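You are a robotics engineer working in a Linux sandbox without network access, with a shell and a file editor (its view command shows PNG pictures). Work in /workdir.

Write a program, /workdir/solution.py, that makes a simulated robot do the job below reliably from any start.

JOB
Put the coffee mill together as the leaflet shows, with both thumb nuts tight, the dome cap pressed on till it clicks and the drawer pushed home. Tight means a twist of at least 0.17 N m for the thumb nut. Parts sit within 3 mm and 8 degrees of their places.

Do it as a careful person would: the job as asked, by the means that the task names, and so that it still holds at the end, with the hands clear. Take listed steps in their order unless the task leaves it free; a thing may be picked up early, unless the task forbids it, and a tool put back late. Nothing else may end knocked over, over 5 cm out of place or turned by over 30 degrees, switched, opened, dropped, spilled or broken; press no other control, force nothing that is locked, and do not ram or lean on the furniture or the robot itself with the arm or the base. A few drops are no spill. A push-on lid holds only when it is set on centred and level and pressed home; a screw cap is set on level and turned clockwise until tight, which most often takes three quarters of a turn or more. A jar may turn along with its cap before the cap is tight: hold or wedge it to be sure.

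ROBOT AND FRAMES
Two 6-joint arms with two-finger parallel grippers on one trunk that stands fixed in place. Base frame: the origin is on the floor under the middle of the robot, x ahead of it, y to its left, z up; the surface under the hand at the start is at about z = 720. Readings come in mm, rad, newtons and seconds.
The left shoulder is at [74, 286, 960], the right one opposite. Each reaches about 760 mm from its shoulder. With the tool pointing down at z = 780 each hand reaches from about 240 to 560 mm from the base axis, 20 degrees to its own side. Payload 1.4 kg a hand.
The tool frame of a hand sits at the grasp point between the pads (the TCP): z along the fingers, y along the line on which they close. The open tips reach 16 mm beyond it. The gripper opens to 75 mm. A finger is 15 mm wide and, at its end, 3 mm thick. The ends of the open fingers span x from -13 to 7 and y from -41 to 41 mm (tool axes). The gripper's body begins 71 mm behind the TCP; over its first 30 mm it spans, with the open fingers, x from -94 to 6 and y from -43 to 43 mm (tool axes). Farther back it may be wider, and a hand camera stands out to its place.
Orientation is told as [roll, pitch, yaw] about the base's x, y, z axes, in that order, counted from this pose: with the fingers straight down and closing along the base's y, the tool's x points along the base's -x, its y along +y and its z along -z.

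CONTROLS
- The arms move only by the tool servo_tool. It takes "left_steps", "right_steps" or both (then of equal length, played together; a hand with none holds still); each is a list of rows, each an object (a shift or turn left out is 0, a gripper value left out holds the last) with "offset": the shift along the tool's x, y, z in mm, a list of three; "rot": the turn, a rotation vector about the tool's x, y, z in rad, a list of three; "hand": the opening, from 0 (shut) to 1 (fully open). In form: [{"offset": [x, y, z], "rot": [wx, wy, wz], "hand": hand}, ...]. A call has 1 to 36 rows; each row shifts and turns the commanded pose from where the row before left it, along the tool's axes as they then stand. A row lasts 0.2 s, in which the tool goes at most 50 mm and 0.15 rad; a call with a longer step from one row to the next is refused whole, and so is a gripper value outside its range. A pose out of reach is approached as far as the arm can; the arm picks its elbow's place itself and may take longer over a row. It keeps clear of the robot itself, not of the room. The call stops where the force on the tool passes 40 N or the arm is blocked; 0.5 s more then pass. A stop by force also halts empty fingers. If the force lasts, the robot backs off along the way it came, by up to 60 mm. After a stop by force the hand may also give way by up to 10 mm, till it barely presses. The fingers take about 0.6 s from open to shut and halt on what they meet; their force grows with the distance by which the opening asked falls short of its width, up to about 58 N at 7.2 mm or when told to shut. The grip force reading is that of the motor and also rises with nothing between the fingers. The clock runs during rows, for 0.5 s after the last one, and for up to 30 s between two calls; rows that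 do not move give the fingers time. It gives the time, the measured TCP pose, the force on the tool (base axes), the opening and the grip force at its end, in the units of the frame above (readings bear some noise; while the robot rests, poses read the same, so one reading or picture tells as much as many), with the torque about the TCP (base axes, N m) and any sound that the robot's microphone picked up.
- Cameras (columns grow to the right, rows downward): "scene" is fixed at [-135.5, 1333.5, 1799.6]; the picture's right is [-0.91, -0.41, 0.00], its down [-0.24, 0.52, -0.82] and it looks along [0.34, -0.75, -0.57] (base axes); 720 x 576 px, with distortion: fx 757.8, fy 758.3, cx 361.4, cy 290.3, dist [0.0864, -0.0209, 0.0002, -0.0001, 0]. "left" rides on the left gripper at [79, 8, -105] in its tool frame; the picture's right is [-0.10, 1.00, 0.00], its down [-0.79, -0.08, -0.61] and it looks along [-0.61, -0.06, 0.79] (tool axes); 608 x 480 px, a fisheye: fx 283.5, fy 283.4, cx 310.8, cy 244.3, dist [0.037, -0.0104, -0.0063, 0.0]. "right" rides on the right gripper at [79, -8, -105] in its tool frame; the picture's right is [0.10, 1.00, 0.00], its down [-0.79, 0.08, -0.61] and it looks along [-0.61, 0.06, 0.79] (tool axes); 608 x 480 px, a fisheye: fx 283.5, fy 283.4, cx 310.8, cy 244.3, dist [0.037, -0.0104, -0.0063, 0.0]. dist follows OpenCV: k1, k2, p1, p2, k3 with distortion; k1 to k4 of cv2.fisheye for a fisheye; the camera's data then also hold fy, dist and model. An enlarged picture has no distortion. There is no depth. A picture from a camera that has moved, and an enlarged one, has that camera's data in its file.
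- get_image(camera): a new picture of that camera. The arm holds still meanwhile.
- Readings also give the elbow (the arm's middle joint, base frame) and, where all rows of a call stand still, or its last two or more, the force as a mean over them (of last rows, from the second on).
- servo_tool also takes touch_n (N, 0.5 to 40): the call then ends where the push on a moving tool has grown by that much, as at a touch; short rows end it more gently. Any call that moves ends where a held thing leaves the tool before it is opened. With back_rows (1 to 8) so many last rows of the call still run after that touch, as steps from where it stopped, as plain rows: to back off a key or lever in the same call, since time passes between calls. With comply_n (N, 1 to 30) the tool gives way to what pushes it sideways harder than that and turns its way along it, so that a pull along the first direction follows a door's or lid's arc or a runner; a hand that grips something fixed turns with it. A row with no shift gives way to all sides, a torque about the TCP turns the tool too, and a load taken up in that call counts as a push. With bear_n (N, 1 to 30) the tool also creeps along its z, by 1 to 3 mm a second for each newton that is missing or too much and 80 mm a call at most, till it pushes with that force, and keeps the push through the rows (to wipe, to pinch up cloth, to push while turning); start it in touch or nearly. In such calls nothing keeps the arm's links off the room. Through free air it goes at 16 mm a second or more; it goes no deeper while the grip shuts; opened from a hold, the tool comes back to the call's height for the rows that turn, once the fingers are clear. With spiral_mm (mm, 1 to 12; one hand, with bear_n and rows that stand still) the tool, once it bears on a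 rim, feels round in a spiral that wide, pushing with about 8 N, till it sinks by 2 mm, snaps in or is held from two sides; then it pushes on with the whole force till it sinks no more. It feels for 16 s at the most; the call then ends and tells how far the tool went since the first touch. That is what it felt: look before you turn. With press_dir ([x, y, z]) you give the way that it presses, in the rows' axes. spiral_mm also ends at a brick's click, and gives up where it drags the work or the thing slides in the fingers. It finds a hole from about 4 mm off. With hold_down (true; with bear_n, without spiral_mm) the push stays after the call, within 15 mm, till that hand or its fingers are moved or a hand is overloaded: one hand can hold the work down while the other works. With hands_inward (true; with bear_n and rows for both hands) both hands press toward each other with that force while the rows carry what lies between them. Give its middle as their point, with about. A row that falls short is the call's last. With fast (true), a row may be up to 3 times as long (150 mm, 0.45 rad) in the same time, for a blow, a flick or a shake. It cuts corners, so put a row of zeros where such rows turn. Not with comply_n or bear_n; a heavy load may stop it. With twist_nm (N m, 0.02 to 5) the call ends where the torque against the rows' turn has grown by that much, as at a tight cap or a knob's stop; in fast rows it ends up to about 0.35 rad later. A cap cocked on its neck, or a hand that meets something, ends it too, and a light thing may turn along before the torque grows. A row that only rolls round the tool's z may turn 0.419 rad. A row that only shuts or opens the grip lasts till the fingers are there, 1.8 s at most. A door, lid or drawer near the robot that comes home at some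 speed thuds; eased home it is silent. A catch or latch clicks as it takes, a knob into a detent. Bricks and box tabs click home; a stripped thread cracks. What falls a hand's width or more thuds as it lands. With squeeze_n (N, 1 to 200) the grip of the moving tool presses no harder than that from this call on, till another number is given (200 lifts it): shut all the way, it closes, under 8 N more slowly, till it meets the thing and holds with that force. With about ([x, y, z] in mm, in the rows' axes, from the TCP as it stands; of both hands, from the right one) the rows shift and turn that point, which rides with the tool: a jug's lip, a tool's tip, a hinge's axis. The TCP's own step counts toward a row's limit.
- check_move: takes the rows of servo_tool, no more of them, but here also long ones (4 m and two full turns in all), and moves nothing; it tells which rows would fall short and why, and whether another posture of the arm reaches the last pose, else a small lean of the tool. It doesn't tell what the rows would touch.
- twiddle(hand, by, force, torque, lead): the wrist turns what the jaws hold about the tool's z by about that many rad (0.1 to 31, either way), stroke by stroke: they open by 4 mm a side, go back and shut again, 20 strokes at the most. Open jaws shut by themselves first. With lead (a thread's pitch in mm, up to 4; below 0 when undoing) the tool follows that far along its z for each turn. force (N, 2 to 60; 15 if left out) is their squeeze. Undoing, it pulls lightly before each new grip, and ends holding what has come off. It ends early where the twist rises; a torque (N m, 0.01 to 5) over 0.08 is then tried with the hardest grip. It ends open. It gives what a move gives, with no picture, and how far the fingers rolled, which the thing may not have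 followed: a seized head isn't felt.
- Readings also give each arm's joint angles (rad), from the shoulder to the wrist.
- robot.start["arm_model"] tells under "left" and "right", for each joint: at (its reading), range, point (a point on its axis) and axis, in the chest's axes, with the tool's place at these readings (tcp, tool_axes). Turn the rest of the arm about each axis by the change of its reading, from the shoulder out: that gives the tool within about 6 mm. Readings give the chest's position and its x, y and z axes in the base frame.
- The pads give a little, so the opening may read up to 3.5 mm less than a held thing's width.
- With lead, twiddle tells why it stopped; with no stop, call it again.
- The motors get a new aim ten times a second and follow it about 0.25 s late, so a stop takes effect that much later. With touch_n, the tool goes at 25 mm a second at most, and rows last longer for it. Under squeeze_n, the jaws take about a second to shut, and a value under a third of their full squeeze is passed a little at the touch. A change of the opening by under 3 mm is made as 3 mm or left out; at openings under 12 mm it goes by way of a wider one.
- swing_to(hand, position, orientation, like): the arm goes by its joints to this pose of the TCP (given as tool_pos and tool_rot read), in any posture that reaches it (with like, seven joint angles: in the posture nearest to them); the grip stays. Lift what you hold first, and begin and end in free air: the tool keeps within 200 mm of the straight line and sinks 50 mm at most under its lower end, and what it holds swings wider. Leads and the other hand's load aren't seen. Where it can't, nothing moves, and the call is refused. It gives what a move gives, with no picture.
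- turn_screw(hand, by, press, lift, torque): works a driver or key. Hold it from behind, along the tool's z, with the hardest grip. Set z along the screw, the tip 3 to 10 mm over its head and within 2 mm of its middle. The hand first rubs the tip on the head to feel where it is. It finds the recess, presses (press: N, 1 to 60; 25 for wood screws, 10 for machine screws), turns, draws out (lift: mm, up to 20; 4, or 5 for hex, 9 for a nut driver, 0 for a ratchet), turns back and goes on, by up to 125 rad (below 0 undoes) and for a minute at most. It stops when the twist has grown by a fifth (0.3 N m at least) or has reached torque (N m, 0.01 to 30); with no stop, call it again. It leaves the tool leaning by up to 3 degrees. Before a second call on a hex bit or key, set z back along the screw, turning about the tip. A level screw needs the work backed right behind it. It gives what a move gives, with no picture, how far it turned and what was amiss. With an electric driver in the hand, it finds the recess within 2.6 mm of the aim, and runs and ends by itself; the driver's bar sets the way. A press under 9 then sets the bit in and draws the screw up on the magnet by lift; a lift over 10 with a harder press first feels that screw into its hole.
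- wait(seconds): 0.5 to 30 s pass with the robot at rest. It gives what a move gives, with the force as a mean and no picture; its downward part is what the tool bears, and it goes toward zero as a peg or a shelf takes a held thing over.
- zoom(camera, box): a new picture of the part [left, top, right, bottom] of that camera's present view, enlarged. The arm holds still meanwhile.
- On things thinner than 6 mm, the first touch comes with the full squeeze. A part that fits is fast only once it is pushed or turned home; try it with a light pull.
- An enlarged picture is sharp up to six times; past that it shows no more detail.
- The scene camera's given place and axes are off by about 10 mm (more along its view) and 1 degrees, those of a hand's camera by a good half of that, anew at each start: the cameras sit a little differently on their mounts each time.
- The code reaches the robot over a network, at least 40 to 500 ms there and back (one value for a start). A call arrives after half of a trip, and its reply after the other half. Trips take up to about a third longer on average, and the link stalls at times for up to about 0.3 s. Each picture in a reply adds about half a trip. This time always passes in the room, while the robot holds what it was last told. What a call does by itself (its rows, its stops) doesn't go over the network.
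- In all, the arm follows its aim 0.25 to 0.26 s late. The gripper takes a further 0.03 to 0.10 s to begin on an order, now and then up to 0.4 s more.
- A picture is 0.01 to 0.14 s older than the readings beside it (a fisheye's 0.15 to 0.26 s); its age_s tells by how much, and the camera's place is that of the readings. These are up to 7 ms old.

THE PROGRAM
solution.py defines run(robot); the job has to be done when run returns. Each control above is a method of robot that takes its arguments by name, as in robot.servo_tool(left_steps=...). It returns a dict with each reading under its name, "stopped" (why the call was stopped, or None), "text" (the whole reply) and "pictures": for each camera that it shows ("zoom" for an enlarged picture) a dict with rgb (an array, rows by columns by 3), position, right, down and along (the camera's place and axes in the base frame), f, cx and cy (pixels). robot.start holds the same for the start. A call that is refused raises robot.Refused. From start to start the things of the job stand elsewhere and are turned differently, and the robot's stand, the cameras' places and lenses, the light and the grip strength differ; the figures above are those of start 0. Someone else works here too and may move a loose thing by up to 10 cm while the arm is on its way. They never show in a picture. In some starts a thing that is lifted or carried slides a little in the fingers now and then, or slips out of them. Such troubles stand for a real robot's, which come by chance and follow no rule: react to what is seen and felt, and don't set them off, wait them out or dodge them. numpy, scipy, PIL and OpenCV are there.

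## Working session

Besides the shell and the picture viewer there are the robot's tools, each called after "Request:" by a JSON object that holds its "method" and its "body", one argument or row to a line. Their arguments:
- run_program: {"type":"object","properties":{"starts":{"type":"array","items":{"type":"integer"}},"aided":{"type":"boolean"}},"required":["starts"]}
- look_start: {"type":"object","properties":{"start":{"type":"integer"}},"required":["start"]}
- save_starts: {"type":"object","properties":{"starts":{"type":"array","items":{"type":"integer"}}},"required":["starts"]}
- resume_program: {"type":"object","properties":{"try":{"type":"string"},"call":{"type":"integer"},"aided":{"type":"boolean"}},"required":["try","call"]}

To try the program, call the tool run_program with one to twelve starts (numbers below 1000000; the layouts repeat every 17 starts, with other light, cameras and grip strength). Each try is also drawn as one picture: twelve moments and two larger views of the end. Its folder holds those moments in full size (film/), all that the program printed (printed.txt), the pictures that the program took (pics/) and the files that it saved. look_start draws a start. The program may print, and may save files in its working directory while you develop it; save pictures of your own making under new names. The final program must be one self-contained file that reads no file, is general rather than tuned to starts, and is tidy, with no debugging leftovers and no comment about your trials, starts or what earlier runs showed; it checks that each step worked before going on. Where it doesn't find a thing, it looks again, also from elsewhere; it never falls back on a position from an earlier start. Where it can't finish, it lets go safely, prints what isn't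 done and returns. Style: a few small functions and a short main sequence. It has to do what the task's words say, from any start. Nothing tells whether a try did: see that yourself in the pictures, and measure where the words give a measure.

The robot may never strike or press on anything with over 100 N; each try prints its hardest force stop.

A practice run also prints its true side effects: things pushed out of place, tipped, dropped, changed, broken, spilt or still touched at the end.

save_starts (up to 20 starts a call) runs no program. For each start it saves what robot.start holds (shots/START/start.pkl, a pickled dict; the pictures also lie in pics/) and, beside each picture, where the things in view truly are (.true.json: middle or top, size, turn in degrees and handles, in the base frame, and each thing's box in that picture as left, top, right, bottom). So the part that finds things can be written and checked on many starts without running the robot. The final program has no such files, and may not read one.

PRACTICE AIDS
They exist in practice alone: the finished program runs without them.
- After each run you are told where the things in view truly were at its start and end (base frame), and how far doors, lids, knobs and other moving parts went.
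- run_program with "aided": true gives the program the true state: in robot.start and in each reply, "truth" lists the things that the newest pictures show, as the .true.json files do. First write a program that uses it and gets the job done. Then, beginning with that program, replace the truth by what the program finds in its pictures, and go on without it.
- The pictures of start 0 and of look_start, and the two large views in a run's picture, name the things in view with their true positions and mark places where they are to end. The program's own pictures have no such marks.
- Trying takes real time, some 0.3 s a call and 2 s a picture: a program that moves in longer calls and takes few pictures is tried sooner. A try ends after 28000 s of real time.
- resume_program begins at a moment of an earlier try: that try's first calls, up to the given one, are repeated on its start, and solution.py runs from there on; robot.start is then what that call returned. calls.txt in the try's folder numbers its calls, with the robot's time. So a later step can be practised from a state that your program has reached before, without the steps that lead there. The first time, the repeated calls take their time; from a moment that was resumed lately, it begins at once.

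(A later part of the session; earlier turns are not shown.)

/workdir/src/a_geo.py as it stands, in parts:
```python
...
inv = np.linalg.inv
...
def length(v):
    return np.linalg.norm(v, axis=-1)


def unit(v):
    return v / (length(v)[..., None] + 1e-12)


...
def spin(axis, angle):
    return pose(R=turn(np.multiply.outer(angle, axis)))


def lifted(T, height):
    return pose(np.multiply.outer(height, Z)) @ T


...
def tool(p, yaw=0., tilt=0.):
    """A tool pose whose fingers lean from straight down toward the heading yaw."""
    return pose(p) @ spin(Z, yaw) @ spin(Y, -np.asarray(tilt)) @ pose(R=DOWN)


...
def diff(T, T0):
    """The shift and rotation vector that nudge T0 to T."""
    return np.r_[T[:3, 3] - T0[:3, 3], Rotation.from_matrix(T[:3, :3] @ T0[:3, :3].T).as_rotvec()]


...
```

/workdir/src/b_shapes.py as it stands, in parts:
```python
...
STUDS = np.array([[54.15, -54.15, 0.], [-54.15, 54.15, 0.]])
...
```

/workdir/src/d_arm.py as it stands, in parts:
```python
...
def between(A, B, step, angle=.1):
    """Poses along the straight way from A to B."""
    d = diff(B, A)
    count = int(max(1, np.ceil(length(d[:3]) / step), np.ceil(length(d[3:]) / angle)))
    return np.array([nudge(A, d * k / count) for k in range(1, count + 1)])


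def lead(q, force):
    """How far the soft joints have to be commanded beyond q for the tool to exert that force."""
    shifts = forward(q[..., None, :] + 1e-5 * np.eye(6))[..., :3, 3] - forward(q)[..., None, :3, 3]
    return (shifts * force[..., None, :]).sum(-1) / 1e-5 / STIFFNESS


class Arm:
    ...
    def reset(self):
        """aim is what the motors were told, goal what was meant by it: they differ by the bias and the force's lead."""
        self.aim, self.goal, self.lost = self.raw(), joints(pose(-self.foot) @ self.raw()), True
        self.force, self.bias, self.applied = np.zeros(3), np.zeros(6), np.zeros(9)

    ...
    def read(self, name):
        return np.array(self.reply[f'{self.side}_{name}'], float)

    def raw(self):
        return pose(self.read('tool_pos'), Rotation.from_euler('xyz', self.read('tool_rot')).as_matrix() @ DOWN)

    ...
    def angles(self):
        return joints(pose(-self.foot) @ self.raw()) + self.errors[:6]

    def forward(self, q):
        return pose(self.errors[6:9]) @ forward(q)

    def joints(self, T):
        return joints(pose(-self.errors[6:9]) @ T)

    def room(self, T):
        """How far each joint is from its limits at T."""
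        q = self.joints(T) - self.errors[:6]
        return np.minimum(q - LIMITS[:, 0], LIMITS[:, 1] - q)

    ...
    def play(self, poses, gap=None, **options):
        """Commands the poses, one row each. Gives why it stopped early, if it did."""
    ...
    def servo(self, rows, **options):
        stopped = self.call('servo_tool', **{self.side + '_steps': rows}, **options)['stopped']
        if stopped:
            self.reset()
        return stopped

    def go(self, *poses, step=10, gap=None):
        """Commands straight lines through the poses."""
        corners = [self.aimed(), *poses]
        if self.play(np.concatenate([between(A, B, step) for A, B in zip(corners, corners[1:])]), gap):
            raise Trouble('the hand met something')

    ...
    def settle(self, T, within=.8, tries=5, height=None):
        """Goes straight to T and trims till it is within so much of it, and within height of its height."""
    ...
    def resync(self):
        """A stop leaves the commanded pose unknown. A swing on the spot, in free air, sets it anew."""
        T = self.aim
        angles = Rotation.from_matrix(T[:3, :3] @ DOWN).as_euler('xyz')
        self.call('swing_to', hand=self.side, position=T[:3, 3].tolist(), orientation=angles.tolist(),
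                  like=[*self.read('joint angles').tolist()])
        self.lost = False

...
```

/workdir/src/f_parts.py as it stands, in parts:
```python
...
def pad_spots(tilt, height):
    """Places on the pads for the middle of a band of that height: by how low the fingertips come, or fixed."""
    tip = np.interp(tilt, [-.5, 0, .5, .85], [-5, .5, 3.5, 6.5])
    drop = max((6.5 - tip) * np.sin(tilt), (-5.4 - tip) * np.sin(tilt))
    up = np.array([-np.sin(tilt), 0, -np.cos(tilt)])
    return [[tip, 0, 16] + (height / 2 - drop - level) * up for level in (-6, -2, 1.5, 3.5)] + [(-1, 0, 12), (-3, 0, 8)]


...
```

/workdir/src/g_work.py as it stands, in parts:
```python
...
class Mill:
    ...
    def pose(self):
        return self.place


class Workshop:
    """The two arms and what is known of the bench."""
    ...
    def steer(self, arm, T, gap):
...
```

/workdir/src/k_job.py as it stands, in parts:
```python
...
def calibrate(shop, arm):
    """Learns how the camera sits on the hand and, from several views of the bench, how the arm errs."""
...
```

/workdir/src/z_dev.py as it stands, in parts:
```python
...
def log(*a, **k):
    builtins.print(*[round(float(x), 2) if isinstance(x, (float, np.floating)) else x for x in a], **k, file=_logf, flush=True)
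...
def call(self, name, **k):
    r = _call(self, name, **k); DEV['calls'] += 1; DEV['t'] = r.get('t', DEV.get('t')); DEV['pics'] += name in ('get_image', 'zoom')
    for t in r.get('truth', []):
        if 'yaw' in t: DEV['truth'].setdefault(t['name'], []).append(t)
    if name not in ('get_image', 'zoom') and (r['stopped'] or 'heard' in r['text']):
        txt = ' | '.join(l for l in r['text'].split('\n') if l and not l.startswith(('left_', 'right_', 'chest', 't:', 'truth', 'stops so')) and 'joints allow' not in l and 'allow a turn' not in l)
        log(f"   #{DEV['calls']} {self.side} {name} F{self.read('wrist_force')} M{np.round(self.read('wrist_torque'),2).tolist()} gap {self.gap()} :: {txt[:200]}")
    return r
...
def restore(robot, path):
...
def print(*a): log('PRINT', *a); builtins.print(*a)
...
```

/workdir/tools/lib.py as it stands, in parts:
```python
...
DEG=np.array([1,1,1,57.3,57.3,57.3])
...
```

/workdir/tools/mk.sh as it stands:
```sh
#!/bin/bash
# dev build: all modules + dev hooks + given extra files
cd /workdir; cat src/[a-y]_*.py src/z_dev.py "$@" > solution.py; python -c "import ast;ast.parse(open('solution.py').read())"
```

```bash
cd /workdir && for s in 7 6 0; do echo == $s; grep -A14 "CHECKPOINT cap_on" runs/028_start$s/log.txt | cut -c1-200 | grep -v "^|" | head -32; done; grep -l snap runs/028_start*/log.txt; python - <<'E'
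import pickle
t=pickle.load(open('runs/028_start7/truth.pkl','rb'))
for k in t: print(k, t[k][-1])
E
```

```text
== 7
CHECKPOINT cap_on 1814 pics 406 t 3059.9 cpu 210.2
   press 5 [-0.7  0.2 -0.9 -0.2  0.5  0. ] [0.7 0.4 3.6]
   press 10 [-0.5 -0.3 -3.2 -0.4  0.3  0. ] [-3.7 -1.5  8. ]
   #1817 right servo_tool F[-2.1 -1.3 13.6] M[-0.09, 0.12, 0.08] gap 14.9 :: heard: snap
   press 15 [-0.8  1.4 -5.6 -0.4  0.3  0. ] [-2.1 -1.3 13.6]
   press 20 [-1.9  0.9 -8.  -0.5  0.1 -0. ] [-3.3 -1.  18.3]
   press 25 [ -2.9  -1.1 -12.5  -0.6   0.7  -0. ] [-6.1 -1.5 22.8]
   #1820 right servo_tool F[-2.7 -1.8  2.1] M[-0.05, -0.06, 0.0] gap 14.9 :: stopped in row 3 (right hand): the arm was blocked; the commanded pose is now the measured one
   press 30 [ 2.3  2.7 -2.2  0.3 -1.3  0. ] [-2.7 -1.8  2.1]
 d404 mill 0.67 [  4.4 -20.7   1.5   0.7  -0.7  12.9]
 d405 cap 0.82 at [ 2.   0.6 74.2] lean 2 yaw 90 moved [-0.2 -2.4  2.4  0.4  0.6  0.2]
  miss [ 1.3  0.7 -0.8  0.2 -0.8 -0. ]
CHECKPOINT cap_in 1827 pics 408 t 3073.0 cpu 210.79
CHECKPOINT 9cap 1827 pics 408 t 3073.0 cpu 210.81
PRINT The coffee mill is put together.
== 6
CHECKPOINT cap_on 962 pics 238 t 1595.6 cpu 136.89
   press 5 [-0.5 -0.   1.  -0.   0.1 -0. ] [-2.6 -2.1  2.6]
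   press 10 [-2.2  2.  -1.6 -0.   0.1  0. ] [-5.  -3.6 10. ]
   press 15 [-2.9 -0.3 -4.2 -0.1  0.4 -0. ] [-4.2 -2.5 13.5]
   #966 right servo_tool F[ 0.7  0.8 -0.2] M[0.03, 0.0, -0.02] gap 14.6 :: stopped in row 3 (right hand): the arm was blocked; the commanded pose is now the measured one
   press 20 [ 5.5  5.   5.4  1.3 -2.3  0. ] [ 0.7  0.8 -0.2]
 d231 mill 0.68 [26.1  0.4  4.9 -0.8 -1.7  1.3]
 d232 cap 0.85 at [ 0.4 -1.9 70.8] lean 2 yaw 75 moved [ 0.3 -3.9 -6.9  1.1  0.9 -0.2]
  miss [ 1.8 -1.7 -4.2  2.2 -0.3 -0. ]
CHECKPOINT cap_in 972 pics 240 t 1604.7 cpu 137.63
PLAN cap left cost 3.0 G [-1.5  5.5 12.8] tilt 35.99 w 16 place None
 d233 cap 0.84 at [ 2.8 -0.1 71.8] lean 2 yaw 78 moved [ 2.4  1.9  1.  -0.7  4.1  2.9]
 d234 cap 0.83 at [ 3.6  0.9 72.6] lean 0 yaw 75 moved [ 0.7  0.9  0.8 -0.6 -1.9 -0.4]
   off [-0.2 -0.6 -1.8  0.7  2.   0.1]
   gap 16.8
--
CHECKPOINT cap_on 1042 pics 263 t 1694.3 cpu 147.54
   press 5 [-19.7   6.8  -4.    2.    4.3  -0. ] [-4.9  1.7  9.1]
   press 10 [-19.4   8.6  -5.2   2.    4.4  -0. ] [-1.7  0.8 17.5]
   press 15 [-21.2   7.   -6.1   2.2   4.4   0. ] [-0.9  0.8 22. ]
   press 20 [-23.5  11.3 -13.4   2.9   5.7  -0. ] [-5.2  1.9 22.9]
   #1047 left servo_tool F[0.8 0.1 0. ] M[-0.03, -0.03, 0.0] gap 16.8 :: stopped in row 3 (left hand): the arm was blocked; the commanded pose is now the measured one
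   press 25 [-19.9   6.7  -6.3   2.1   3.8  -0. ] [0.8 0.1 0. ]
   #1049 left servo_tool F[-0.9  1.1  0.5] M[-0.02, -0.09, -0.02] gap 21.8 :: heard: thud, thud
 d263 mill 0.65 [26.3  1.4  2.7 -0.9 -0.7  1.7]
 d264 cap 0.37 at [-28.6   3.9  67.4] lean 2 yaw 59 moved [-5.6 -3.6 -0.6 -0.3 -1.7 -0.6]
 d265 cap 0.39 at [-20.3   2.2  73.6] lean 5 yaw 59 moved [ 2.7 -5.   5.7 -0.9  1.7 -0.1]
PRINT Trying again: the cap is not where it was.
 d266 mill 0.71 [28.   2.1  2.5 -1.3 -0.3  1.1]
 d267 mill 0.72 [28.2  1.7  2.9 -1.3 -0.4  1.2]
== 0
CHECKPOINT cap_on 1810 pics 354 t 2856.1 cpu 219.75
   press 5 [-0.7  0.5 -1.1  0.2  0.3  0. ] [5.6 2.9 4.9]
   press 10 [-1.4  1.1 -2.6  0.2  0.1  0. ] [ 5.2  1.7 10.1]
   press 15 [-2.9 -0.1 -4.8  0.   0.5  0. ] [ 2.2  0.4 13.9]
   #1814 right servo_tool F[ 2.1  1.3 19.5] M[0.02, -0.01, 0.02] gap 14.6 :: heard: snap
   press 20 [-5.3 -0.4 -9.1 -0.   1.1  0. ] [ 2.1  1.3 19.5]
   #1815 right servo_tool F[1.7 1.1 2.1] M[-0.01, -0.02, -0.02] gap 14.6 :: stopped in row 3 (right hand): the arm was blocked; the commanded pose is now the measured one
   press 25 [ 1.5  3.3 -1.9  1.2 -0.8  0. ] [1.7 1.1 2.1]
 d355 mill 0.69 [ 6.6 -6.3  0.8 -0.1 -0.9  4.1]
 d356 cap 0.85 at [ 2.4  0.7 73.7] lean 0 yaw 31 moved [-0.1 -0.8  0.5 -0.8  1.3  0.6]
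  miss [ 1.6  1.1 -1.3  0.4  0.8 -0. ]
CHECKPOINT cap_in 1821 pics 356 t 2867.7 cpu 220.34
CHECKPOINT 9cap 1821 pics 356 t 2867.7 cpu 220.36
PRINT The coffee mill is put together.
END wall 5198.44 calls 1824 pics 356 t 2875.3 cpu 220.5
runs/028_start0/log.txt
runs/028_start7/log.txt
brass bush {'name': 'brass bush', 'centre': [537.0, -36.0, 793.0], 'size': [16.0, 16.0, 10.0], 'yaw': 2.0, 'tilt': 0, 'foot_top_z': [788.0, 798.0]}
ring burr {'name': 'ring burr', 'centre': [536.0, -36.0, 802.0], 'size': [44.0, 44.0, 28.0], 'yaw': 13.0, 'tilt': 0, 'foot_top_z': [788.0, 816.0]}
burr spindle {'name': 'burr spindle', 'centre': [537.0, -36.0, 843.0], 'size': [30.0, 30.0, 90.0], 'yaw': 43.0, 'tilt': 1, 'foot_top_z': [798.0, 888.0]}
bean hopper {'name': 'bean hopper', 'centre': [536.0, -36.0, 832.0], 'size': [130.0, 130.0, 53.0], 'yaw': -77.0, 'tilt': 0, 'foot_top_z': [806.0, 859.0]}
notched collar {'name': 'notched collar', 'centre': [537.0, -37.0, 864.0], 'size': [34.0, 34.0, 9.0], 'yaw': 128.0, 'tilt': 5, 'foot_top_z': [858.0, 870.0]}
mill crank {'name': 'mill crank', 'centre': [563.0, -65.0, 881.0], 'size': [94.0, 24.0, 31.0], 'yaw': -47.0, 'tilt': 5, 'foot_top_z': [862.0, 901.0]}
grounds drawer {'name': 'grounds drawer', 'centre': [518.0, -40.0, 762.0], 'size': [96.0, 118.0, 44.0], 'yaw': -77.0, 'tilt': 0, 'foot_top_z': [740.0, 784.0]}
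thumb nut {'name': 'thumb nut', 'centre': [602.0, -76.0, 816.0], 'size': [25.0, 25.0, 14.0], 'yaw': 90.0, 'tilt': 0, 'foot_top_z': [809.0, 823.0]}
dome cap {'name': 'dome cap', 'centre': [537.0, -37.0, 889.0], 'size': [16.0, 16.0, 17.0], 'yaw': -33.0, 'tilt': 1, 'foot_top_z': [880.0, 898.0]}
coffee mill case {'name': 'coffee mill case', 'centre': [537.0, -35.0, 777.0], 'size': [135.0, 135.0, 91.0], 'yaw': -77.0, 'tilt': 0, 'foot_top_z': [732.0, 823.0]}
mill board {'name': 'mill board', 'centre': [500.0, -15.0, 726.0], 'size': [710.0, 220.0, 12.0], 'yaw': -90.0, 'tilt': 0, 'foot_top_z': [720.0, 732.0]}
coffee mill leaflet {'name': 'coffee mill leaflet', 'centre': [736.0, 248.0, 853.0], 'size': [420.0, 193.0, 265.0], 'yaw': -90.0, 'tilt': 0, 'foot_top_z': [720.0, 985.0]}
```

View /workdir/runs/028_start7/film.png

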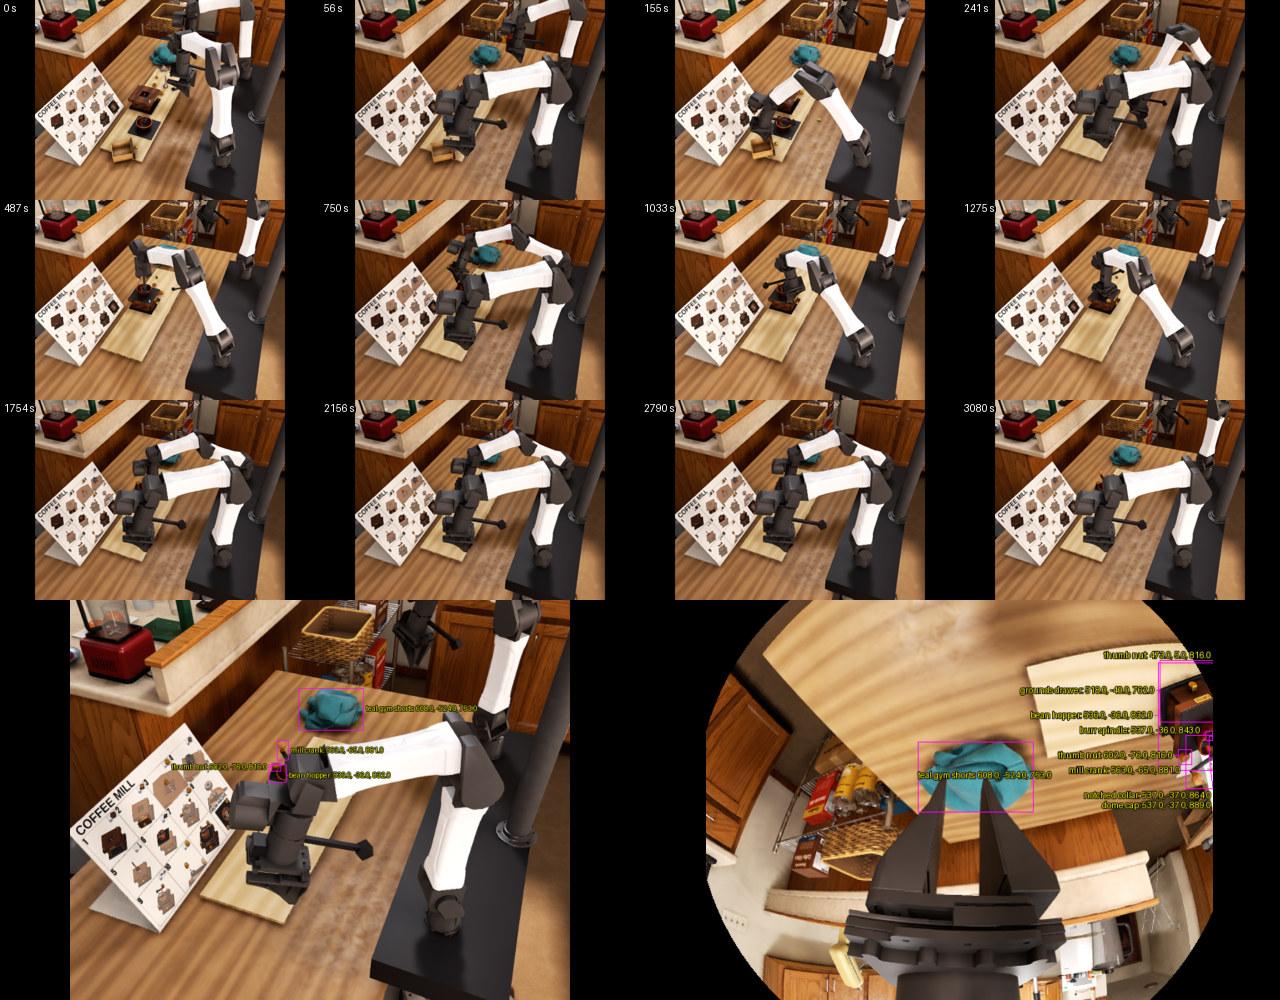

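```bash
cd /workdir && cat tools/lib.py | head -30; cat > /tmp/a.py <<'E'
exec(open('/workdir/tools/lib.py').read())
for s,ok,bad in (7,25,30),(0,20,25),(6,15,20),(14,10,15):
    shop=restore(None,f'runs/028_start{s}/cp_cap_on.pkl')
    cap=shop.parts[-1]; arm=cap.carrier
    q=arm.angles()
    print(s,arm.side,'q',np.round(q,2).tolist(),'bias',arm.bias[:3])
    for f in ok,bad:
        l=lead(q,-f*Z); d=diff(forward(q+l),forward(q))
        print('   ',f,np.round(l,3).tolist(),d*DEG,round(length(d[:3])),round(length(d[3:]),3), 'room',np.round(arm.room(arm.forward(q+l)),2).tolist())
print(pickle.load(open('shots/0/start.pkl','rb'))['arm_model']['left'])
E
python /tmp/a.py
```

```text
import glob,json,pickle,sys,os,time
for f in sorted(glob.glob('/workdir/src/[a-y]_*.py')): exec(open(f).read())
_cwd=os.getcwd();os.chdir('/tmp');exec(open('/workdir/src/z_dev.py').read());os.chdir(_cwd)
log=print=builtins.print
def note(*a,**k): pass
np.set_printoptions(precision=2,suppress=True,linewidth=170)
DEG=np.array([1,1,1,57.3,57.3,57.3])
def load_pic(png):
    d=json.load(open(png[:-4]+'.json'));d['rgb']=cv2.imread(png)[...,::-1].copy();return d
def unslim(d): return View(dict(d,rgb=cv2.imdecode(d['png'],1)),d['place'])
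def draw(view, items, others=(),gamma=1):
    im = (255*(view.rgb/255.)**gamma).astype(np.uint8).copy()
    for shape, T in items:
        for u in view.contour(shape, T, others)[2]:
            cv2.circle(im, tuple(np.round(u * 16).astype(int)), 12, (0, 255, 0), -1, cv2.LINE_AA, 4)
    return im
def sheet(ims,out,cols,w,flip=True):
    ims=[cv2.resize(i[::-1,::-1] if flip else i,(w,int(w*i.shape[0]/i.shape[1])),interpolation=cv2.INTER_AREA if w<i.shape[1] else cv2.INTER_CUBIC) for i in ims]
    h=max(i.shape[0] for i in ims);S=np.zeros((h*-(-len(ims)//cols),w*cols,3),np.uint8)
    for k,i in enumerate(ims): S[k//cols*h:k//cols*h+i.shape[0],k%cols*w:k%cols*w+w]=i
    cv2.imwrite(out,S[...,::-1])
7 right q [0.5, 0.85, 0.69, -2.0, 0.02, -0.03] bias [ 1.99 -0.32  4.44]
    25 [0.0, 0.162, 0.1, 0.168, -0.011, 0.003] [ -74.18  -42.46 -106.58  -12.32   21.35    0.04] 137 0.43 room [1.5, 1.04, 0.47, 0.48, 1.39, 1.97]
    30 [0.0, 0.194, 0.12, 0.202, -0.013, 0.004] [ -91.25  -52.16 -122.63  -14.79   25.62    0.08] 162 0.516 room [1.5, 1.0, 0.49, 0.44, 1.39, 1.98]
0 right q [0.52, 0.8, 0.83, -2.2, 0.02, 0.07] bias [-3.07  4.3  12.11]
    20 [0.0, 0.134, 0.086, 0.186, -0.001, -0.002] [-72.21 -41.44 -99.84 -11.59  20.19  -0.12] 130 0.406 room [1.48, 1.13, 0.62, 0.62, 1.35, 1.94]
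    25 [0.0, 0.167, 0.108, 0.233, -0.002, -0.002] [ -92.84  -53.27 -118.6   -14.49   25.24   -0.14] 160 0.508 room [1.48, 1.09, 0.64, 0.57, 1.36, 1.94]
6 left q [-0.5, 0.86, 0.74, -2.1, 0.11, 0.24] bias [-17.09   3.15 -20.42]
    15 [0.0, 0.1, 0.062, 0.118, -0.011, -0.001] [-49.52  24.73 -74.09   7.12  14.39  -0.29] 92 0.28 room [1.5, 1.09, 0.49, 0.55, 1.29, 1.83]
    20 [0.0, 0.133, 0.083, 0.158, -0.015, -0.002] [-68.14  34.11 -94.69   9.48  19.19  -0.36] 122 0.374 room [1.5, 1.06, 0.51, 0.51, 1.29, 1.83]
14 right q [0.56, 0.95, 0.65, -2.36, -0.02, -0.03] bias [-0.51  1.92  6.49]
    10 [0.0, 0.075, 0.048, 0.134, 0.001, 0.0] [-41.05 -25.45 -75.11  -7.8   12.56   0.06] 89 0.258 room [1.44, 1.05, 0.41, 0.85, 1.4, 1.93]
    15 [0.0, 0.113, 0.073, 0.202, 0.002, 0.001] [ -65.05  -40.34 -107.1   -11.7    18.84    0.08] 132 0.387 room [1.44, 1.01, 0.44, 0.78, 1.4, 1.94]
{'at': [0.80774, 0.37874, 0.0, 1.34896, 1.40726, 1.57725, 0.80704], 'range': [[-2.58309, 3.01942], [-1.53589, 2.05949], [0.0, 0.0], [0.03491, 3.05433], [-1.53589, 1.53589], [0.03491, 3.10669], [-2.05949, 2.05949]], 'point': [[60.0, 300.0, -40.9], [73.8, 285.5, 0.0], [73.8, 285.5, 0.0], [141.3, 215.0, 245.3], [315.0, 33.3, 266.3], [342.6, 4.4, 192.6], [315.7, 33.0, 157.0]], 'axis': [[0.0, 0.0, -1.0], [0.7227, 0.6911, 0.0], [0.0, 0.0, 0.0], [0.7227, 0.6911, 0.0], [0.7227, 0.6911, 0.0], [0.6911, -0.7227, 0.0067], [-0.0092, 0.0004, 1.0]], 'slides': [False, False, False, False, False, False, False], 'tcp': [272.9, 33.0, 25.6], 'tool_axes': [[-1.0, 0.0006, -0.0092], [0.0006, 1.0, -0.0004], [0.0092, -0.0004, -1.0]]}
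```

```bash
cd /workdir && cat > /tmp/m.py <<'E'
def txt(arm):
    return ' | '.join(l for l in arm.reply['text'].split('\n') if l and not l.startswith(('left_', 'right_', 'chest', 't:', 'truth', 'stops so')))[:260]
def main(robot):
    shop = Workshop(robot); R, L = shop.arms
    calibrate(shop, L)
    # strokes in free air round the near stud
    for tilt, low, high in (6, -140, 95), (60, -100, 30):
        tilt, low, high = np.radians([tilt, low, high])
        grasp = tool((0, 0, 9), 0., tilt) @ pose(-np.array(pad_spots(tilt, 10)[2]))
        at = lambda a: pose(STUDS[1] + 10 * Z) @ spin(Z, a) @ grasp
        hs = np.linspace(high, low, 2 + int((high - low) / .13))
        log('room', np.round(L.room(at(hs)).min(0), 2).tolist())
        shop.steer(L, lifted(at(high), 22), 50); L.settle(at(high), 1.2, 3); log(txt(L))
        for k in range(2):
            L.play(at(hs)); log('fwd', diff(L.pose(), at(low)) * DEG, L.read('joint angles').tolist(), txt(L))
            L.play(at(hs[::-1])); log('back', diff(L.pose(), at(high)) * DEG, L.read('joint angles').tolist(), txt(L))
        L.go(lifted(L.pose(), 40)); L.reset(); L.resync()
    def state(tag):
        q = joints(pose(-L.foot) @ L.raw()); qa = joints(pose(-L.foot) @ L.aim)
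        log(tag, 'at', L.pose()[:3, 3], 'F', L.read('wrist_force'), 'dq', np.round(qa - q, 3).tolist(), txt(L))
    yaw = np.arctan2(*(-L.errors[6:8])[::-1])
    T = tool((0, 40, 0), yaw, .62) @ pose(-16 * Z)
    for mode in 'plain', 'bear', 'bear2':
        shop.steer(L, lifted(T, 20), 0); L.settle(lifted(T, 5), 1.5); L.go(lifted(T, -3))
        if mode == 'plain':
            for f in np.arange(5, 41, 2.5):
                L.force = -f * Z; stopped = L.play([T] * 3); state(f)
                if stopped: break
        else:
            if mode == 'bear2':
                for f in 5, 10: L.force = -f * Z; L.play([T] * 3); state(f)
            q = L.angles(); d = unit(diff(forward(q + lead(q, -5 * Z)), forward(q))[:3]) if mode == 'bear2' else -Z
            for n in 15, 30, 30:
                stopped = L.servo([{}] * 14, bear_n=n, press_dir=(L.aim[:3, :3].T @ d).tolist()); state(f'bear {n}')
                if stopped: break
        L.reset(); L.call('swing_to', hand='left', position=(L.raw()[:3, 3] + 25 * Z).tolist(), orientation=L.read('tool_rot').tolist(), like=L.read('joint angles').tolist()) if mode != 'plain' else L.go(lifted(L.pose(), 25))
        L.reset(); state('up'); L.resync()
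E
tools/mk.sh /tmp/m.py
```

```text
(no output)
```

Request:
{"method": "run_program", "body": {
  "starts": [2,5],
  "aided": true
}}

```text
start 2: the program ran to its end; ended at 149 s after 70 calls; force stops 0; side effects: none; picture: runs/029_start2/film.png
truly, at the start (base frame, mm): brass bush middle [434.0, -24.0, 737.0], turned -85.0 degrees; ring burr middle [475.0, -334.0, 742.0], turned -175.0 degrees; burr spindle middle [531.0, -160.0, 777.0], turned -127.0 degrees; bean hopper middle [465.0, 198.0, 758.0], turned -90.0 degrees; notched collar middle [388.0, -323.0, 733.0], turned 50.0 degrees; mill crank middle [439.0, -195.0, 747.0], turned 64.0 degrees; grounds drawer middle [513.0, 393.0, 754.0], turned 160.0 degrees; thumb nut middle [379.0, -173.0, 729.0], turned 170.0 degrees; thumb nut middle [545.0, -99.0, 739.0], turned 42.0 degrees; dome cap middle [547.0, -214.0, 740.0], turned -117.0 degrees; coffee mill case middle [535.0, 35.0, 777.0], turned -90.0 degrees; mill board middle [500.0, 35.0, 726.0], turned -90.0 degrees; teal gym shorts middle [609.0, -474.0, 754.0], its own corners (two of the hem, then the upper outer ends) [[563.0, -464.0, 721.0], [572.0, -593.0, 721.0], [676.0, -593.0, 725.0], [702.0, -444.0, 722.0]], the middle of its top edge [629.0, -550.0, 721.0], 18% lying open
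truly, at the end (base frame, mm): brass bush middle [434.0, -24.0, 737.0], turned -85.0 degrees; ring burr middle [475.0, -335.0, 741.0], turned -176.0 degrees; burr spindle middle [531.0, -160.0, 777.0], turned -127.0 degrees; bean hopper middle [465.0, 198.0, 758.0], turned -90.0 degrees; notched collar middle [388.0, -323.0, 733.0], turned 49.0 degrees; mill crank middle [440.0, -195.0, 747.0], turned 64.0 degrees; grounds drawer middle [513.0, 393.0, 754.0], turned 160.0 degrees; thumb nut middle [379.0, -173.0, 729.0], turned 170.0 degrees; thumb nut middle [545.0, -99.0, 739.0], turned 42.0 degrees; dome cap middle [547.0, -214.0, 740.0], turned -117.0 degrees; coffee mill case middle [535.0, 35.0, 777.0], turned -90.0 degrees; mill board middle [500.0, 35.0, 726.0], turned -90.0 degrees; coffee mill leaflet middle [765.0, 204.0, 853.0], turned -100.0 degrees; teal gym shorts middle [609.0, -474.0, 754.0], its own corners (two of the hem, then the upper outer ends) [[563.0, -464.0, 721.0], [572.0, -593.0, 721.0], [676.0, -593.0, 725.0], [702.0, -444.0, 722.0]], the middle of its top edge [629.0, -550.0, 721.0], 18% lying open

start 5: the program ran to its end; ended at 153 s after 66 calls; force stops 0; side effects: none; picture: runs/029_start5/film.png
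truly, at the start (base frame, mm): brass bush middle [389.0, -94.0, 725.0], turned -6.0 degrees; ring burr middle [646.0, -291.0, 746.0], turned -40.0 degrees; burr spindle middle [575.0, -205.0, 777.0], turned -174.0 degrees; bean hopper middle [515.0, 98.0, 758.0], turned -90.0 degrees; notched collar middle [484.0, -349.0, 736.0], turned -157.0 degrees; mill crank middle [468.0, -266.0, 747.0], turned -90.0 degrees; grounds drawer middle [513.0, 284.0, 754.0], turned -42.0 degrees; thumb nut middle [514.0, -168.0, 739.0], turned -40.0 degrees; thumb nut middle [405.0, -257.0, 727.0], turned -135.0 degrees; dome cap middle [404.0, -325.0, 728.0], turned -156.0 degrees; coffee mill case middle [585.0, -65.0, 777.0], turned -90.0 degrees; mill board middle [550.0, -65.0, 726.0], turned -90.0 degrees
truly, at the end (base frame, mm): brass bush middle [389.0, -94.0, 725.0], turned -6.0 degrees; ring burr middle [646.0, -291.0, 746.0], turned -40.0 degrees; burr spindle middle [575.0, -205.0, 777.0], turned -174.0 degrees; bean hopper middle [515.0, 98.0, 758.0], turned -90.0 degrees; notched collar middle [484.0, -349.0, 736.0], turned -157.0 degrees; mill crank middle [468.0, -266.0, 747.0], turned -90.0 degrees; grounds drawer middle [513.0, 284.0, 754.0], turned -42.0 degrees; thumb nut middle [514.0, -168.0, 739.0], turned -40.0 degrees; thumb nut middle [405.0, -257.0, 727.0], turned -135.0 degrees; dome cap middle [404.0, -325.0, 728.0], turned -156.0 degrees; coffee mill case middle [585.0, -65.0, 777.0], turned -90.0 degrees; mill board middle [550.0, -65.0, 726.0], turned -90.0 degrees; coffee mill leaflet middle [815.0, 146.0, 853.0], turned -80.0 degrees
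```

```bash
cd /workdir; cut -c1-420 runs/029_start2/log.txt | grep -v "^   #"; echo; cut -c1-260 runs/029_start5/log.txt | grep -v "^   #" | tail -32
```

```text
left 4 [  80.6    4.3 -101.7] [-0.  -0.2  0.6 -1.3  1.   2.1] [-479.   264.8  158.1] [ 0.  -0.5 -0.1]
room [1.49, 1.06, 0.38, 0.35, 1.28, 0.01]
left joints allow a turn about the tool's z of: [1.396, 0.0]
fwd [-0.4 -0.  -6.4  0.4  0.5  0.2] [0.511, 0.885, 0.0, 1.143, 1.178, 1.456, -1.967] left joints allow a turn about the tool's z of: [0.0, -1.396]
back [ 0.5  1.4 -7.3  0.3  0.2 -0.1] [0.412, 0.869, 0.0, 1.175, 1.168, 1.649, 2.033] left joints allow a turn about the tool's z of: [1.396, 0.0]
fwd [-1.5  3.1 -7.4  0.4  0.8  0.5] [0.506, 0.88, 0.0, 1.155, 1.175, 1.454, -1.967] left joints allow a turn about the tool's z of: [0.0, -1.396]
back [ 0.5  3.3 -6.7  0.2  0.2 -0.1] [0.407, 0.864, 0.0, 1.182, 1.164, 1.648, 2.028] left joints allow a turn about the tool's z of: [1.571, 0.0]
room [1.27, 1.16, 0.52, 0.59, 0.33, 0.45]
left joints allow a turn about the tool's z of: [3.142, -1.047]
fwd [-2.2  1.  -1.5  0.5 -0.   0.1] [0.178, 0.874, 0.0, 1.356, 0.916, 0.515, -1.593] left joints allow a turn about the tool's z of: [0.349, -3.84]
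back [-2.   2.1 -1.7  0.1 -0.  -0. ] [0.728, 0.648, 0.0, 1.82, 0.188, 2.519, 0.948] left joints allow a turn about the tool's z of: [3.142, -1.047]
fwd [-1.7  0.1 -2.1  0.4  0.4  0.1] [0.178, 0.883, 0.0, 1.34, 0.93, 0.511, -1.595] left joints allow a turn about the tool's z of: [0.349, -3.84]
back [-1.1  1.7 -2.7  0.1  0.2  0. ] [0.728, 0.654, 0.0, 1.808, 0.201, 2.517, 0.951] left joints allow a turn about the tool's z of: [3.142, -1.047]
5.0 at [-5.7 44.  18.6] F [ 0.7 -0.3  7.7] dq [0.001, 0.049, 0.022, 0.051, 0.008, -0.0] left joints allow a turn about the tool's z of: [1.92, -2.094]
7.5 at [-6.3 44.4 17.8] F [-2.1  0.8  9.6] dq [0.001, 0.063, 0.034, 0.072, 0.007, -0.002] left joints allow a turn about the tool's z of: [1.92, -2.094]
10.0 at [-6.6 44.5 17.1] F [-1.   1.2 12.3] dq [-0.001, 0.077, 0.045, 0.095, 0.015, 0.0] left joints allow a turn about the tool's z of: [1.92, -2.094]
12.5 at [-8.7 43.1 16. ] F [-5.5  1.8 14.6] dq [0.004, 0.093, 0.05, 0.123, 0.013, -0.002] left joints allow a turn about the tool's z of: [1.92, -2.269]
15.0 at [-8.7 45.  15.3] F [-2.3  0.8 17.4] dq [-0.0, 0.108, 0.06, 0.145, 0.016, -0.002] left joints allow a turn about the tool's z of: [1.92, -2.269]
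17.5 at [-9.4 44.7 14.7] F [-2.6  1.1 19.5] dq [0.001, 0.124, 0.068, 0.172, 0.017, -0.002] left joints allow a turn about the tool's z of: [1.92, -2.269]
20.0 at [-10.5  44.9  13.5] F [-2.8  1.2 21.5] dq [0.002, 0.138, 0.079, 0.193, 0.015, -0.004] left joints allow a turn about the tool's z of: [1.92, -2.269]
22.5 at [-0.8 40.2 22.2] F [ 2.3  0.6 -0.7] dq [0.0, 0.0, 0.0, 0.0, 0.0, 0.0] left joints allow a turn about the tool's z of: [1.92, -2.094] | stopped in row 3 (left hand): the arm was blocked (hand on something outside); the commanded pose is now the measured one
up at [-13.5  46.5  29.8] F [ 0.  -0.9 -0.9] dq [0.0, 0.0, 0.0, 0.0, 0.0, 0.0] left joints allow a turn about the tool's z of: [1.92, -2.094]
bear 15 at [12.9 34.8 17.6] F [-5.6  2.7 12.6] dq [-0.001, -0.001, -0.007, 0.123, 0.002, -0.006] left joints allow a turn about the tool's z of: [1.92, -2.094]
bear 30 at [79.1 10.8 12.3] F [ 0.1  0.1 -0.5] dq [0.0, 0.0, 0.0, 0.0, 0.0, 0.0] left joints allow a turn about the tool's z of: [1.92, -2.094] | stopped in row 14 (left hand): the arm was blocked (hand on something outside); the commanded pose is now the measured one
up at [78.  13.4 29.4] F [-1.6  1.  -3. ] dq [0.0, 0.0, 0.0, 0.0, 0.0, 0.0] 
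5 at [-7.3 43.6 18.7] F [0.2 2.  8.9] dq [0.003, 0.046, 0.024, 0.044, -0.008, -0.003] left joints allow a turn about the tool's z of: [1.92, -2.094]
10 at [-7.7 45.3 17.3] F [-2.6  1.8 12.6] dq [-0.001, 0.076, 0.043, 0.093, -0.003, -0.002] left joints allow a turn about the tool's z of: [1.92, -2.094]
bear 15 at [-9.1 45.6 16.2] F [-2.5  1.6 17.6] dq [-0.0, 0.11, -0.054, 0.216, -0.002, -0.002] left joints allow a turn about the tool's z of: [1.92, -2.094]
bear 30 at [15.5 35.  20.3] F [-1.9 -0.2  0.1] dq [0.0, 0.0, 0.0, 0.0, 0.0, 0.0] left joints allow a turn about the tool's z of: [1.92, -2.094] | stopped in row 14 (left hand): the arm was blocked (hand on something outside); the commanded pose is now the measured one
up at [15.5 36.1 41.4] F [ 3.7 -2.1 -2.5] dq [0.0, 0.0, 0.0, 0.0, 0.0, 0.0] 
END wall 190.9 calls 70 pics 7 t 148.8 cpu 4.04

left 4 [  82.2    6.  -108.5] [ 0.1  0.8  0.4 -2.2  1.8  1.8] [-535.   362.4  162.6] [ 0.1 -0.3 -0. ]
room [1.38, 0.69, -0.31, -0.11, 1.26, -0.11]
left joints allow a turn about the tool's z of: [0.0, 0.0]
fwd [-36.9  20.3  12.3  -1.5  -1.8  -6.6] [0.621, 1.134, 0.0, 0.59, 1.435, 1.436, -1.974] left joints allow a turn about the tool's z of: [0.0, -0.175]
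back [-33.6  16.   12.8  -1.1  -1.7  -7. ] [0.538, 1.187, 0.0, 0.485, 1.504, 1.627, 2.042] left joints allow a turn about the tool's z of: [0.0, 0.0]
fwd [-36.5  20.5  12.7  -1.6  -1.7  -6.5] [0.62, 1.136, 0.0, 0.583, 1.438, 1.433, -1.974] left joints allow a turn about the tool's z of: [0.0, -0.175]
back [-32.8  15.8  12.3  -1.4  -2.1  -6.8] [0.538, 1.173, 0.0, 0.517, 1.478, 1.627, 2.044] left joints allow a turn about the tool's z of: [0.0, 0.0]
room [1.2, 0.87, 0.23, 0.59, 0.34, 0.77]
left joints allow a turn about the tool's z of: [3.142, -0.873]
fwd [-1.1 -1.4 -1.   0.6 -0.2  0. ] [0.347, 1.169, 0.0, 0.785, 0.927, 0.527, -1.278] left joints allow a turn about the tool's z of: [0.698, -0.349]
back [-0.5  1.2 -1.4  0.4 -0.1  0. ] [0.799, 1.059, 0.0, 1.023, 0.674, 2.538, 1.061] left joints allow a turn about the tool's z of: [3.142, -0.873]
fwd [-1.   0.4 -0.3  0.8 -0.2  0.1] [0.344, 1.168, 0.0, 0.782, 0.939, 0.527, -1.285] left joints allow a turn about the tool's z of: [0.698, -0.349]
back [ 0.6  1.  -0.9  0.3  0.2 -0.3] [0.798, 1.063, 0.0, 1.012, 0.681, 2.532, 1.056] left joints allow a turn about the tool's z of: [3.142, -0.873]
5.0 at [-6.6 43.9 18.2] F [ 4.1 -2.   7.6] dq [-0.0, 0.058, 0.011, 0.06, 0.002, 0.0] left joints allow a turn about the tool's z of: [1.92, -2.094]
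7.5 at [-6.5 44.8 17. ] F [ 1.1 -0.1 10.3] dq [-0.002, 0.064, 0.045, 0.066, 0.005, 0.002] left joints allow a turn about the tool's z of: [1.92, -2.094]
10.0 at [-7.3 44.9 16.1] F [ 0.1 -0.2 12.7] dq [-0.001, 0.091, 0.037, 0.105, 0.005, 0.003] left joints allow a turn about the tool's z of: [1.92, -2.094]
12.5 at [-7.5 45.2 16. ] F [ 2.8 -3.6 14.5] dq [-0.001, 0.109, 0.049, 0.129, 0.003, -0.0] left joints allow a turn about the tool's z of: [1.92, -2.094]
15.0 at [-0.8 41.2 22. ] F [1.8 0.1 0.7] dq [0.0, 0.0, 0.0, 0.0, 0.0, 0.0] left joints allow a turn about the tool's z of: [1.92, -2.094] | stopped in row 3 (left hand): the arm was blocked (hand on something outside); the commanded pose is now the measured on
up at [-8.5 45.1 33.7] F [-0.3 -0.5  0.2] dq [0.0, 0.0, 0.0, 0.0, 0.0, 0.0] left joints allow a turn about the tool's z of: [1.92, -2.094]
bear 15 at [12.3 32.7 16.9] F [-2.4  0.9  8.8] dq [-0.0, 0.004, -0.027, 0.142, 0.003, -0.002] left joints allow a turn about the tool's z of: [1.92, -2.094]
bear 30 at [69.   3.5 16.1] F [-1.5  1.1 -0.1] dq [0.0, 0.0, 0.0, 0.0, 0.0, 0.0] left joints allow a turn about the tool's z of: [1.92, -2.094] | stopped in row 14 (left hand): the arm was blocked (hand on something outside); the commanded pose is now the meas
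up at [67.7  5.  29.4] F [-2.2  1.5 -1.2] dq [0.0, 0.0, 0.0, 0.0, 0.0, 0.0] 
5 at [-5.4 43.9 17.6] F [-0.1  0.5  6. ] dq [0.0, 0.045, 0.037, 0.043, -0.0, 0.002] left joints allow a turn about the tool's z of: [1.92, -2.094]
10 at [-6.5 43.9 16.7] F [ 5.2 -2.7 12.2] dq [0.002, 0.091, 0.039, 0.107, -0.001, 0.003] left joints allow a turn about the tool's z of: [1.92, -2.094]
bear 15 at [-7.3 45.8 14.6] F [-2.7  1.2 16.3] dq [-0.001, 0.16, -0.128, 0.257, -0.0, 0.002] left joints allow a turn about the tool's z of: [1.92, -2.094]
bear 30 at [22.5 29.9 21.2] F [-2.8  1.6  0.1] dq [0.0, 0.0, 0.0, 0.0, 0.0, 0.0] left joints allow a turn about the tool's z of: [1.92, -2.094] | stopped in row 14 (left hand): the arm was blocked (hand on something outside); the commanded pose is now the meas
up at [23.1 31.  38.6] F [-4.3  2.  -1.1] dq [0.0, 0.0, 0.0, 0.0, 0.0, 0.0] 
END wall 180.49 calls 66 pics 7 t 152.5 cpu 3.99
```

```bash
cd /workdir
cat > /tmp/m.py <<'E'
def txt(arm):
    return ' | '.join(l for l in arm.reply['text'].split('\n') if l and not l.startswith(('left_', 'right_', 'chest', 't:', 'truth', 'stops so')) and 'allow a turn' not in l)[:160]
def main(robot):
    shop = Workshop(robot); R, L = shop.arms
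    calibrate(shop, L)
    def state(tag):
        q = joints(pose(-L.foot) @ L.raw()); qa = joints(pose(-L.foot) @ L.aim); d = diff(L.aim, L.raw())
        log(tag, 'at', L.pose()[:3, 3], 'F', L.read('wrist_force'), 'dq', np.round(qa - q, 3).tolist(), 'lag', length(d[:3]), length(d[3:]), txt(L))
    yaw = np.arctan2(*(-L.errors[6:8])[::-1])
    T = tool((0, 40, 0), yaw, .62) @ pose(-16 * Z)
    def rows_to(forces):
        q = L.joints(T)
        aims = [L.aim, *(pose(L.foot) @ forward(q + lead(q, -f * Z) - L.errors[:6]) for f in forces)]
        aims = np.concatenate([[L.aim], *(between(A, B, 48, .145) for A, B in zip(aims, aims[1:]))])
        steps = [diff(step, np.eye(4)) for step in inv(aims[:-1]) @ aims[1:]]
        stopped = L.servo([{'offset': d[:3].tolist(), 'rot': d[3:].tolist()} for d in steps])
        if not stopped: L.aim = aims[-1]
        return stopped
    for mode in 'pulse', 'one', 'long':
        shop.steer(L, lifted(T, 20), 0); L.settle(lifted(T, 5), 1.5); L.bias[:] = 0; L.go(lifted(T, -3))
        if mode == 'pulse':
            for f in 15, 20, 25, 30, 35:
                up = list(np.arange(5, f + .1, 2.5)); stopped = rows_to(up + [f] * 2 + up[::-2] + [3]); state(f'pulse {f} {len(up)}')
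                if stopped: break
        else:
            for f in np.arange(5, 41, 1.25 if mode == 'long' else 2.5):
                if f < 11 and f % 5: continue
                stopped = rows_to([f] * (1 if mode == 'one' else 8)); state(f'{mode} {f}')
                if stopped: break
        if not stopped: rows_to([0])
        L.reset(); L.go(lifted(L.pose(), 25)); L.reset(); L.resync()
E
tools/mk.sh /tmp/m.py
```

```text
(no output)
```

Request:
{"method": "run_program", "body": {
  "starts": [2,5],
  "aided": true
}}

```text
start 2: the program ran to its end; ended at 91 s after 55 calls; force stops 0; side effects: none; picture: runs/030_start2/film.png
truly, at the start (base frame, mm): brass bush middle [434.0, -24.0, 737.0], turned -85.0 degrees; ring burr middle [475.0, -334.0, 742.0], turned -175.0 degrees; burr spindle middle [531.0, -160.0, 777.0], turned -127.0 degrees; bean hopper middle [465.0, 198.0, 758.0], turned -90.0 degrees; notched collar middle [388.0, -323.0, 733.0], turned 50.0 degrees; mill crank middle [439.0, -195.0, 747.0], turned 64.0 degrees; grounds drawer middle [513.0, 393.0, 754.0], turned 160.0 degrees; thumb nut middle [379.0, -173.0, 729.0], turned 170.0 degrees; thumb nut middle [545.0, -99.0, 739.0], turned 42.0 degrees; dome cap middle [547.0, -214.0, 740.0], turned -117.0 degrees; coffee mill case middle [535.0, 35.0, 777.0], turned -90.0 degrees; mill board middle [500.0, 35.0, 726.0], turned -90.0 degrees; teal gym shorts middle [609.0, -474.0, 754.0], its own corners (two of the hem, then the upper outer ends) [[563.0, -464.0, 721.0], [572.0, -593.0, 721.0], [676.0, -593.0, 725.0], [702.0, -444.0, 722.0]], the middle of its top edge [629.0, -550.0, 721.0], 18% lying open
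truly, at the end (base frame, mm): brass bush middle [434.0, -24.0, 737.0], turned -85.0 degrees; ring burr middle [475.0, -335.0, 741.0], turned -176.0 degrees; burr spindle middle [531.0, -160.0, 777.0], turned -127.0 degrees; bean hopper middle [465.0, 198.0, 758.0], turned -90.0 degrees; notched collar middle [388.0, -323.0, 733.0], turned 49.0 degrees; mill crank middle [439.0, -195.0, 747.0], turned 64.0 degrees; grounds drawer middle [513.0, 394.0, 754.0], turned 160.0 degrees; thumb nut middle [379.0, -173.0, 729.0], turned 170.0 degrees; thumb nut middle [545.0, -99.0, 739.0], turned 42.0 degrees; dome cap middle [547.0, -214.0, 740.0], turned -117.0 degrees; coffee mill case middle [535.0, 35.0, 777.0], turned -90.0 degrees; mill board middle [500.0, 35.0, 726.0], turned -90.0 degrees; coffee mill leaflet middle [765.0, 204.0, 853.0], turned -100.0 degrees; teal gym shorts middle [609.0, -474.0, 754.0], its own corners (two of the hem, then the upper outer ends) [[563.0, -464.0, 721.0], [572.0, -593.0, 721.0], [676.0, -593.0, 725.0], [702.0, -444.0, 722.0]], the middle of its top edge [629.0, -550.0, 721.0], 18% lying open

start 5: the program ran to its end; ended at 84 s after 48 calls; force stops 0; side effects: none; picture: runs/030_start5/film.png
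truly, at the start (base frame, mm): brass bush middle [389.0, -94.0, 725.0], turned -6.0 degrees; ring burr middle [646.0, -291.0, 746.0], turned -40.0 degrees; burr spindle middle [575.0, -205.0, 777.0], turned -174.0 degrees; bean hopper middle [515.0, 98.0, 758.0], turned -90.0 degrees; notched collar middle [484.0, -349.0, 736.0], turned -157.0 degrees; mill crank middle [468.0, -266.0, 747.0], turned -90.0 degrees; grounds drawer middle [513.0, 284.0, 754.0], turned -42.0 degrees; thumb nut middle [514.0, -168.0, 739.0], turned -40.0 degrees; thumb nut middle [405.0, -257.0, 727.0], turned -135.0 degrees; dome cap middle [404.0, -325.0, 728.0], turned -156.0 degrees; coffee mill case middle [585.0, -65.0, 777.0], turned -90.0 degrees; mill board middle [550.0, -65.0, 726.0], turned -90.0 degrees
truly, at the end (base frame, mm): brass bush middle [389.0, -94.0, 725.0], turned -6.0 degrees; ring burr middle [646.0, -291.0, 746.0], turned -40.0 degrees; burr spindle middle [575.0, -205.0, 777.0], turned -174.0 degrees; bean hopper middle [515.0, 98.0, 758.0], turned -90.0 degrees; notched collar middle [484.0, -349.0, 736.0], turned -157.0 degrees; mill crank middle [468.0, -266.0, 747.0], turned -90.0 degrees; grounds drawer middle [513.0, 284.0, 754.0], turned -42.0 degrees; thumb nut middle [514.0, -168.0, 739.0], turned -40.0 degrees; thumb nut middle [405.0, -257.0, 727.0], turned -135.0 degrees; dome cap middle [404.0, -325.0, 728.0], turned -156.0 degrees; coffee mill case middle [585.0, -65.0, 777.0], turned -90.0 degrees; mill board middle [550.0, -65.0, 726.0], turned -90.0 degrees; coffee mill leaflet middle [815.0, 146.0, 853.0], turned -80.0 degrees
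```

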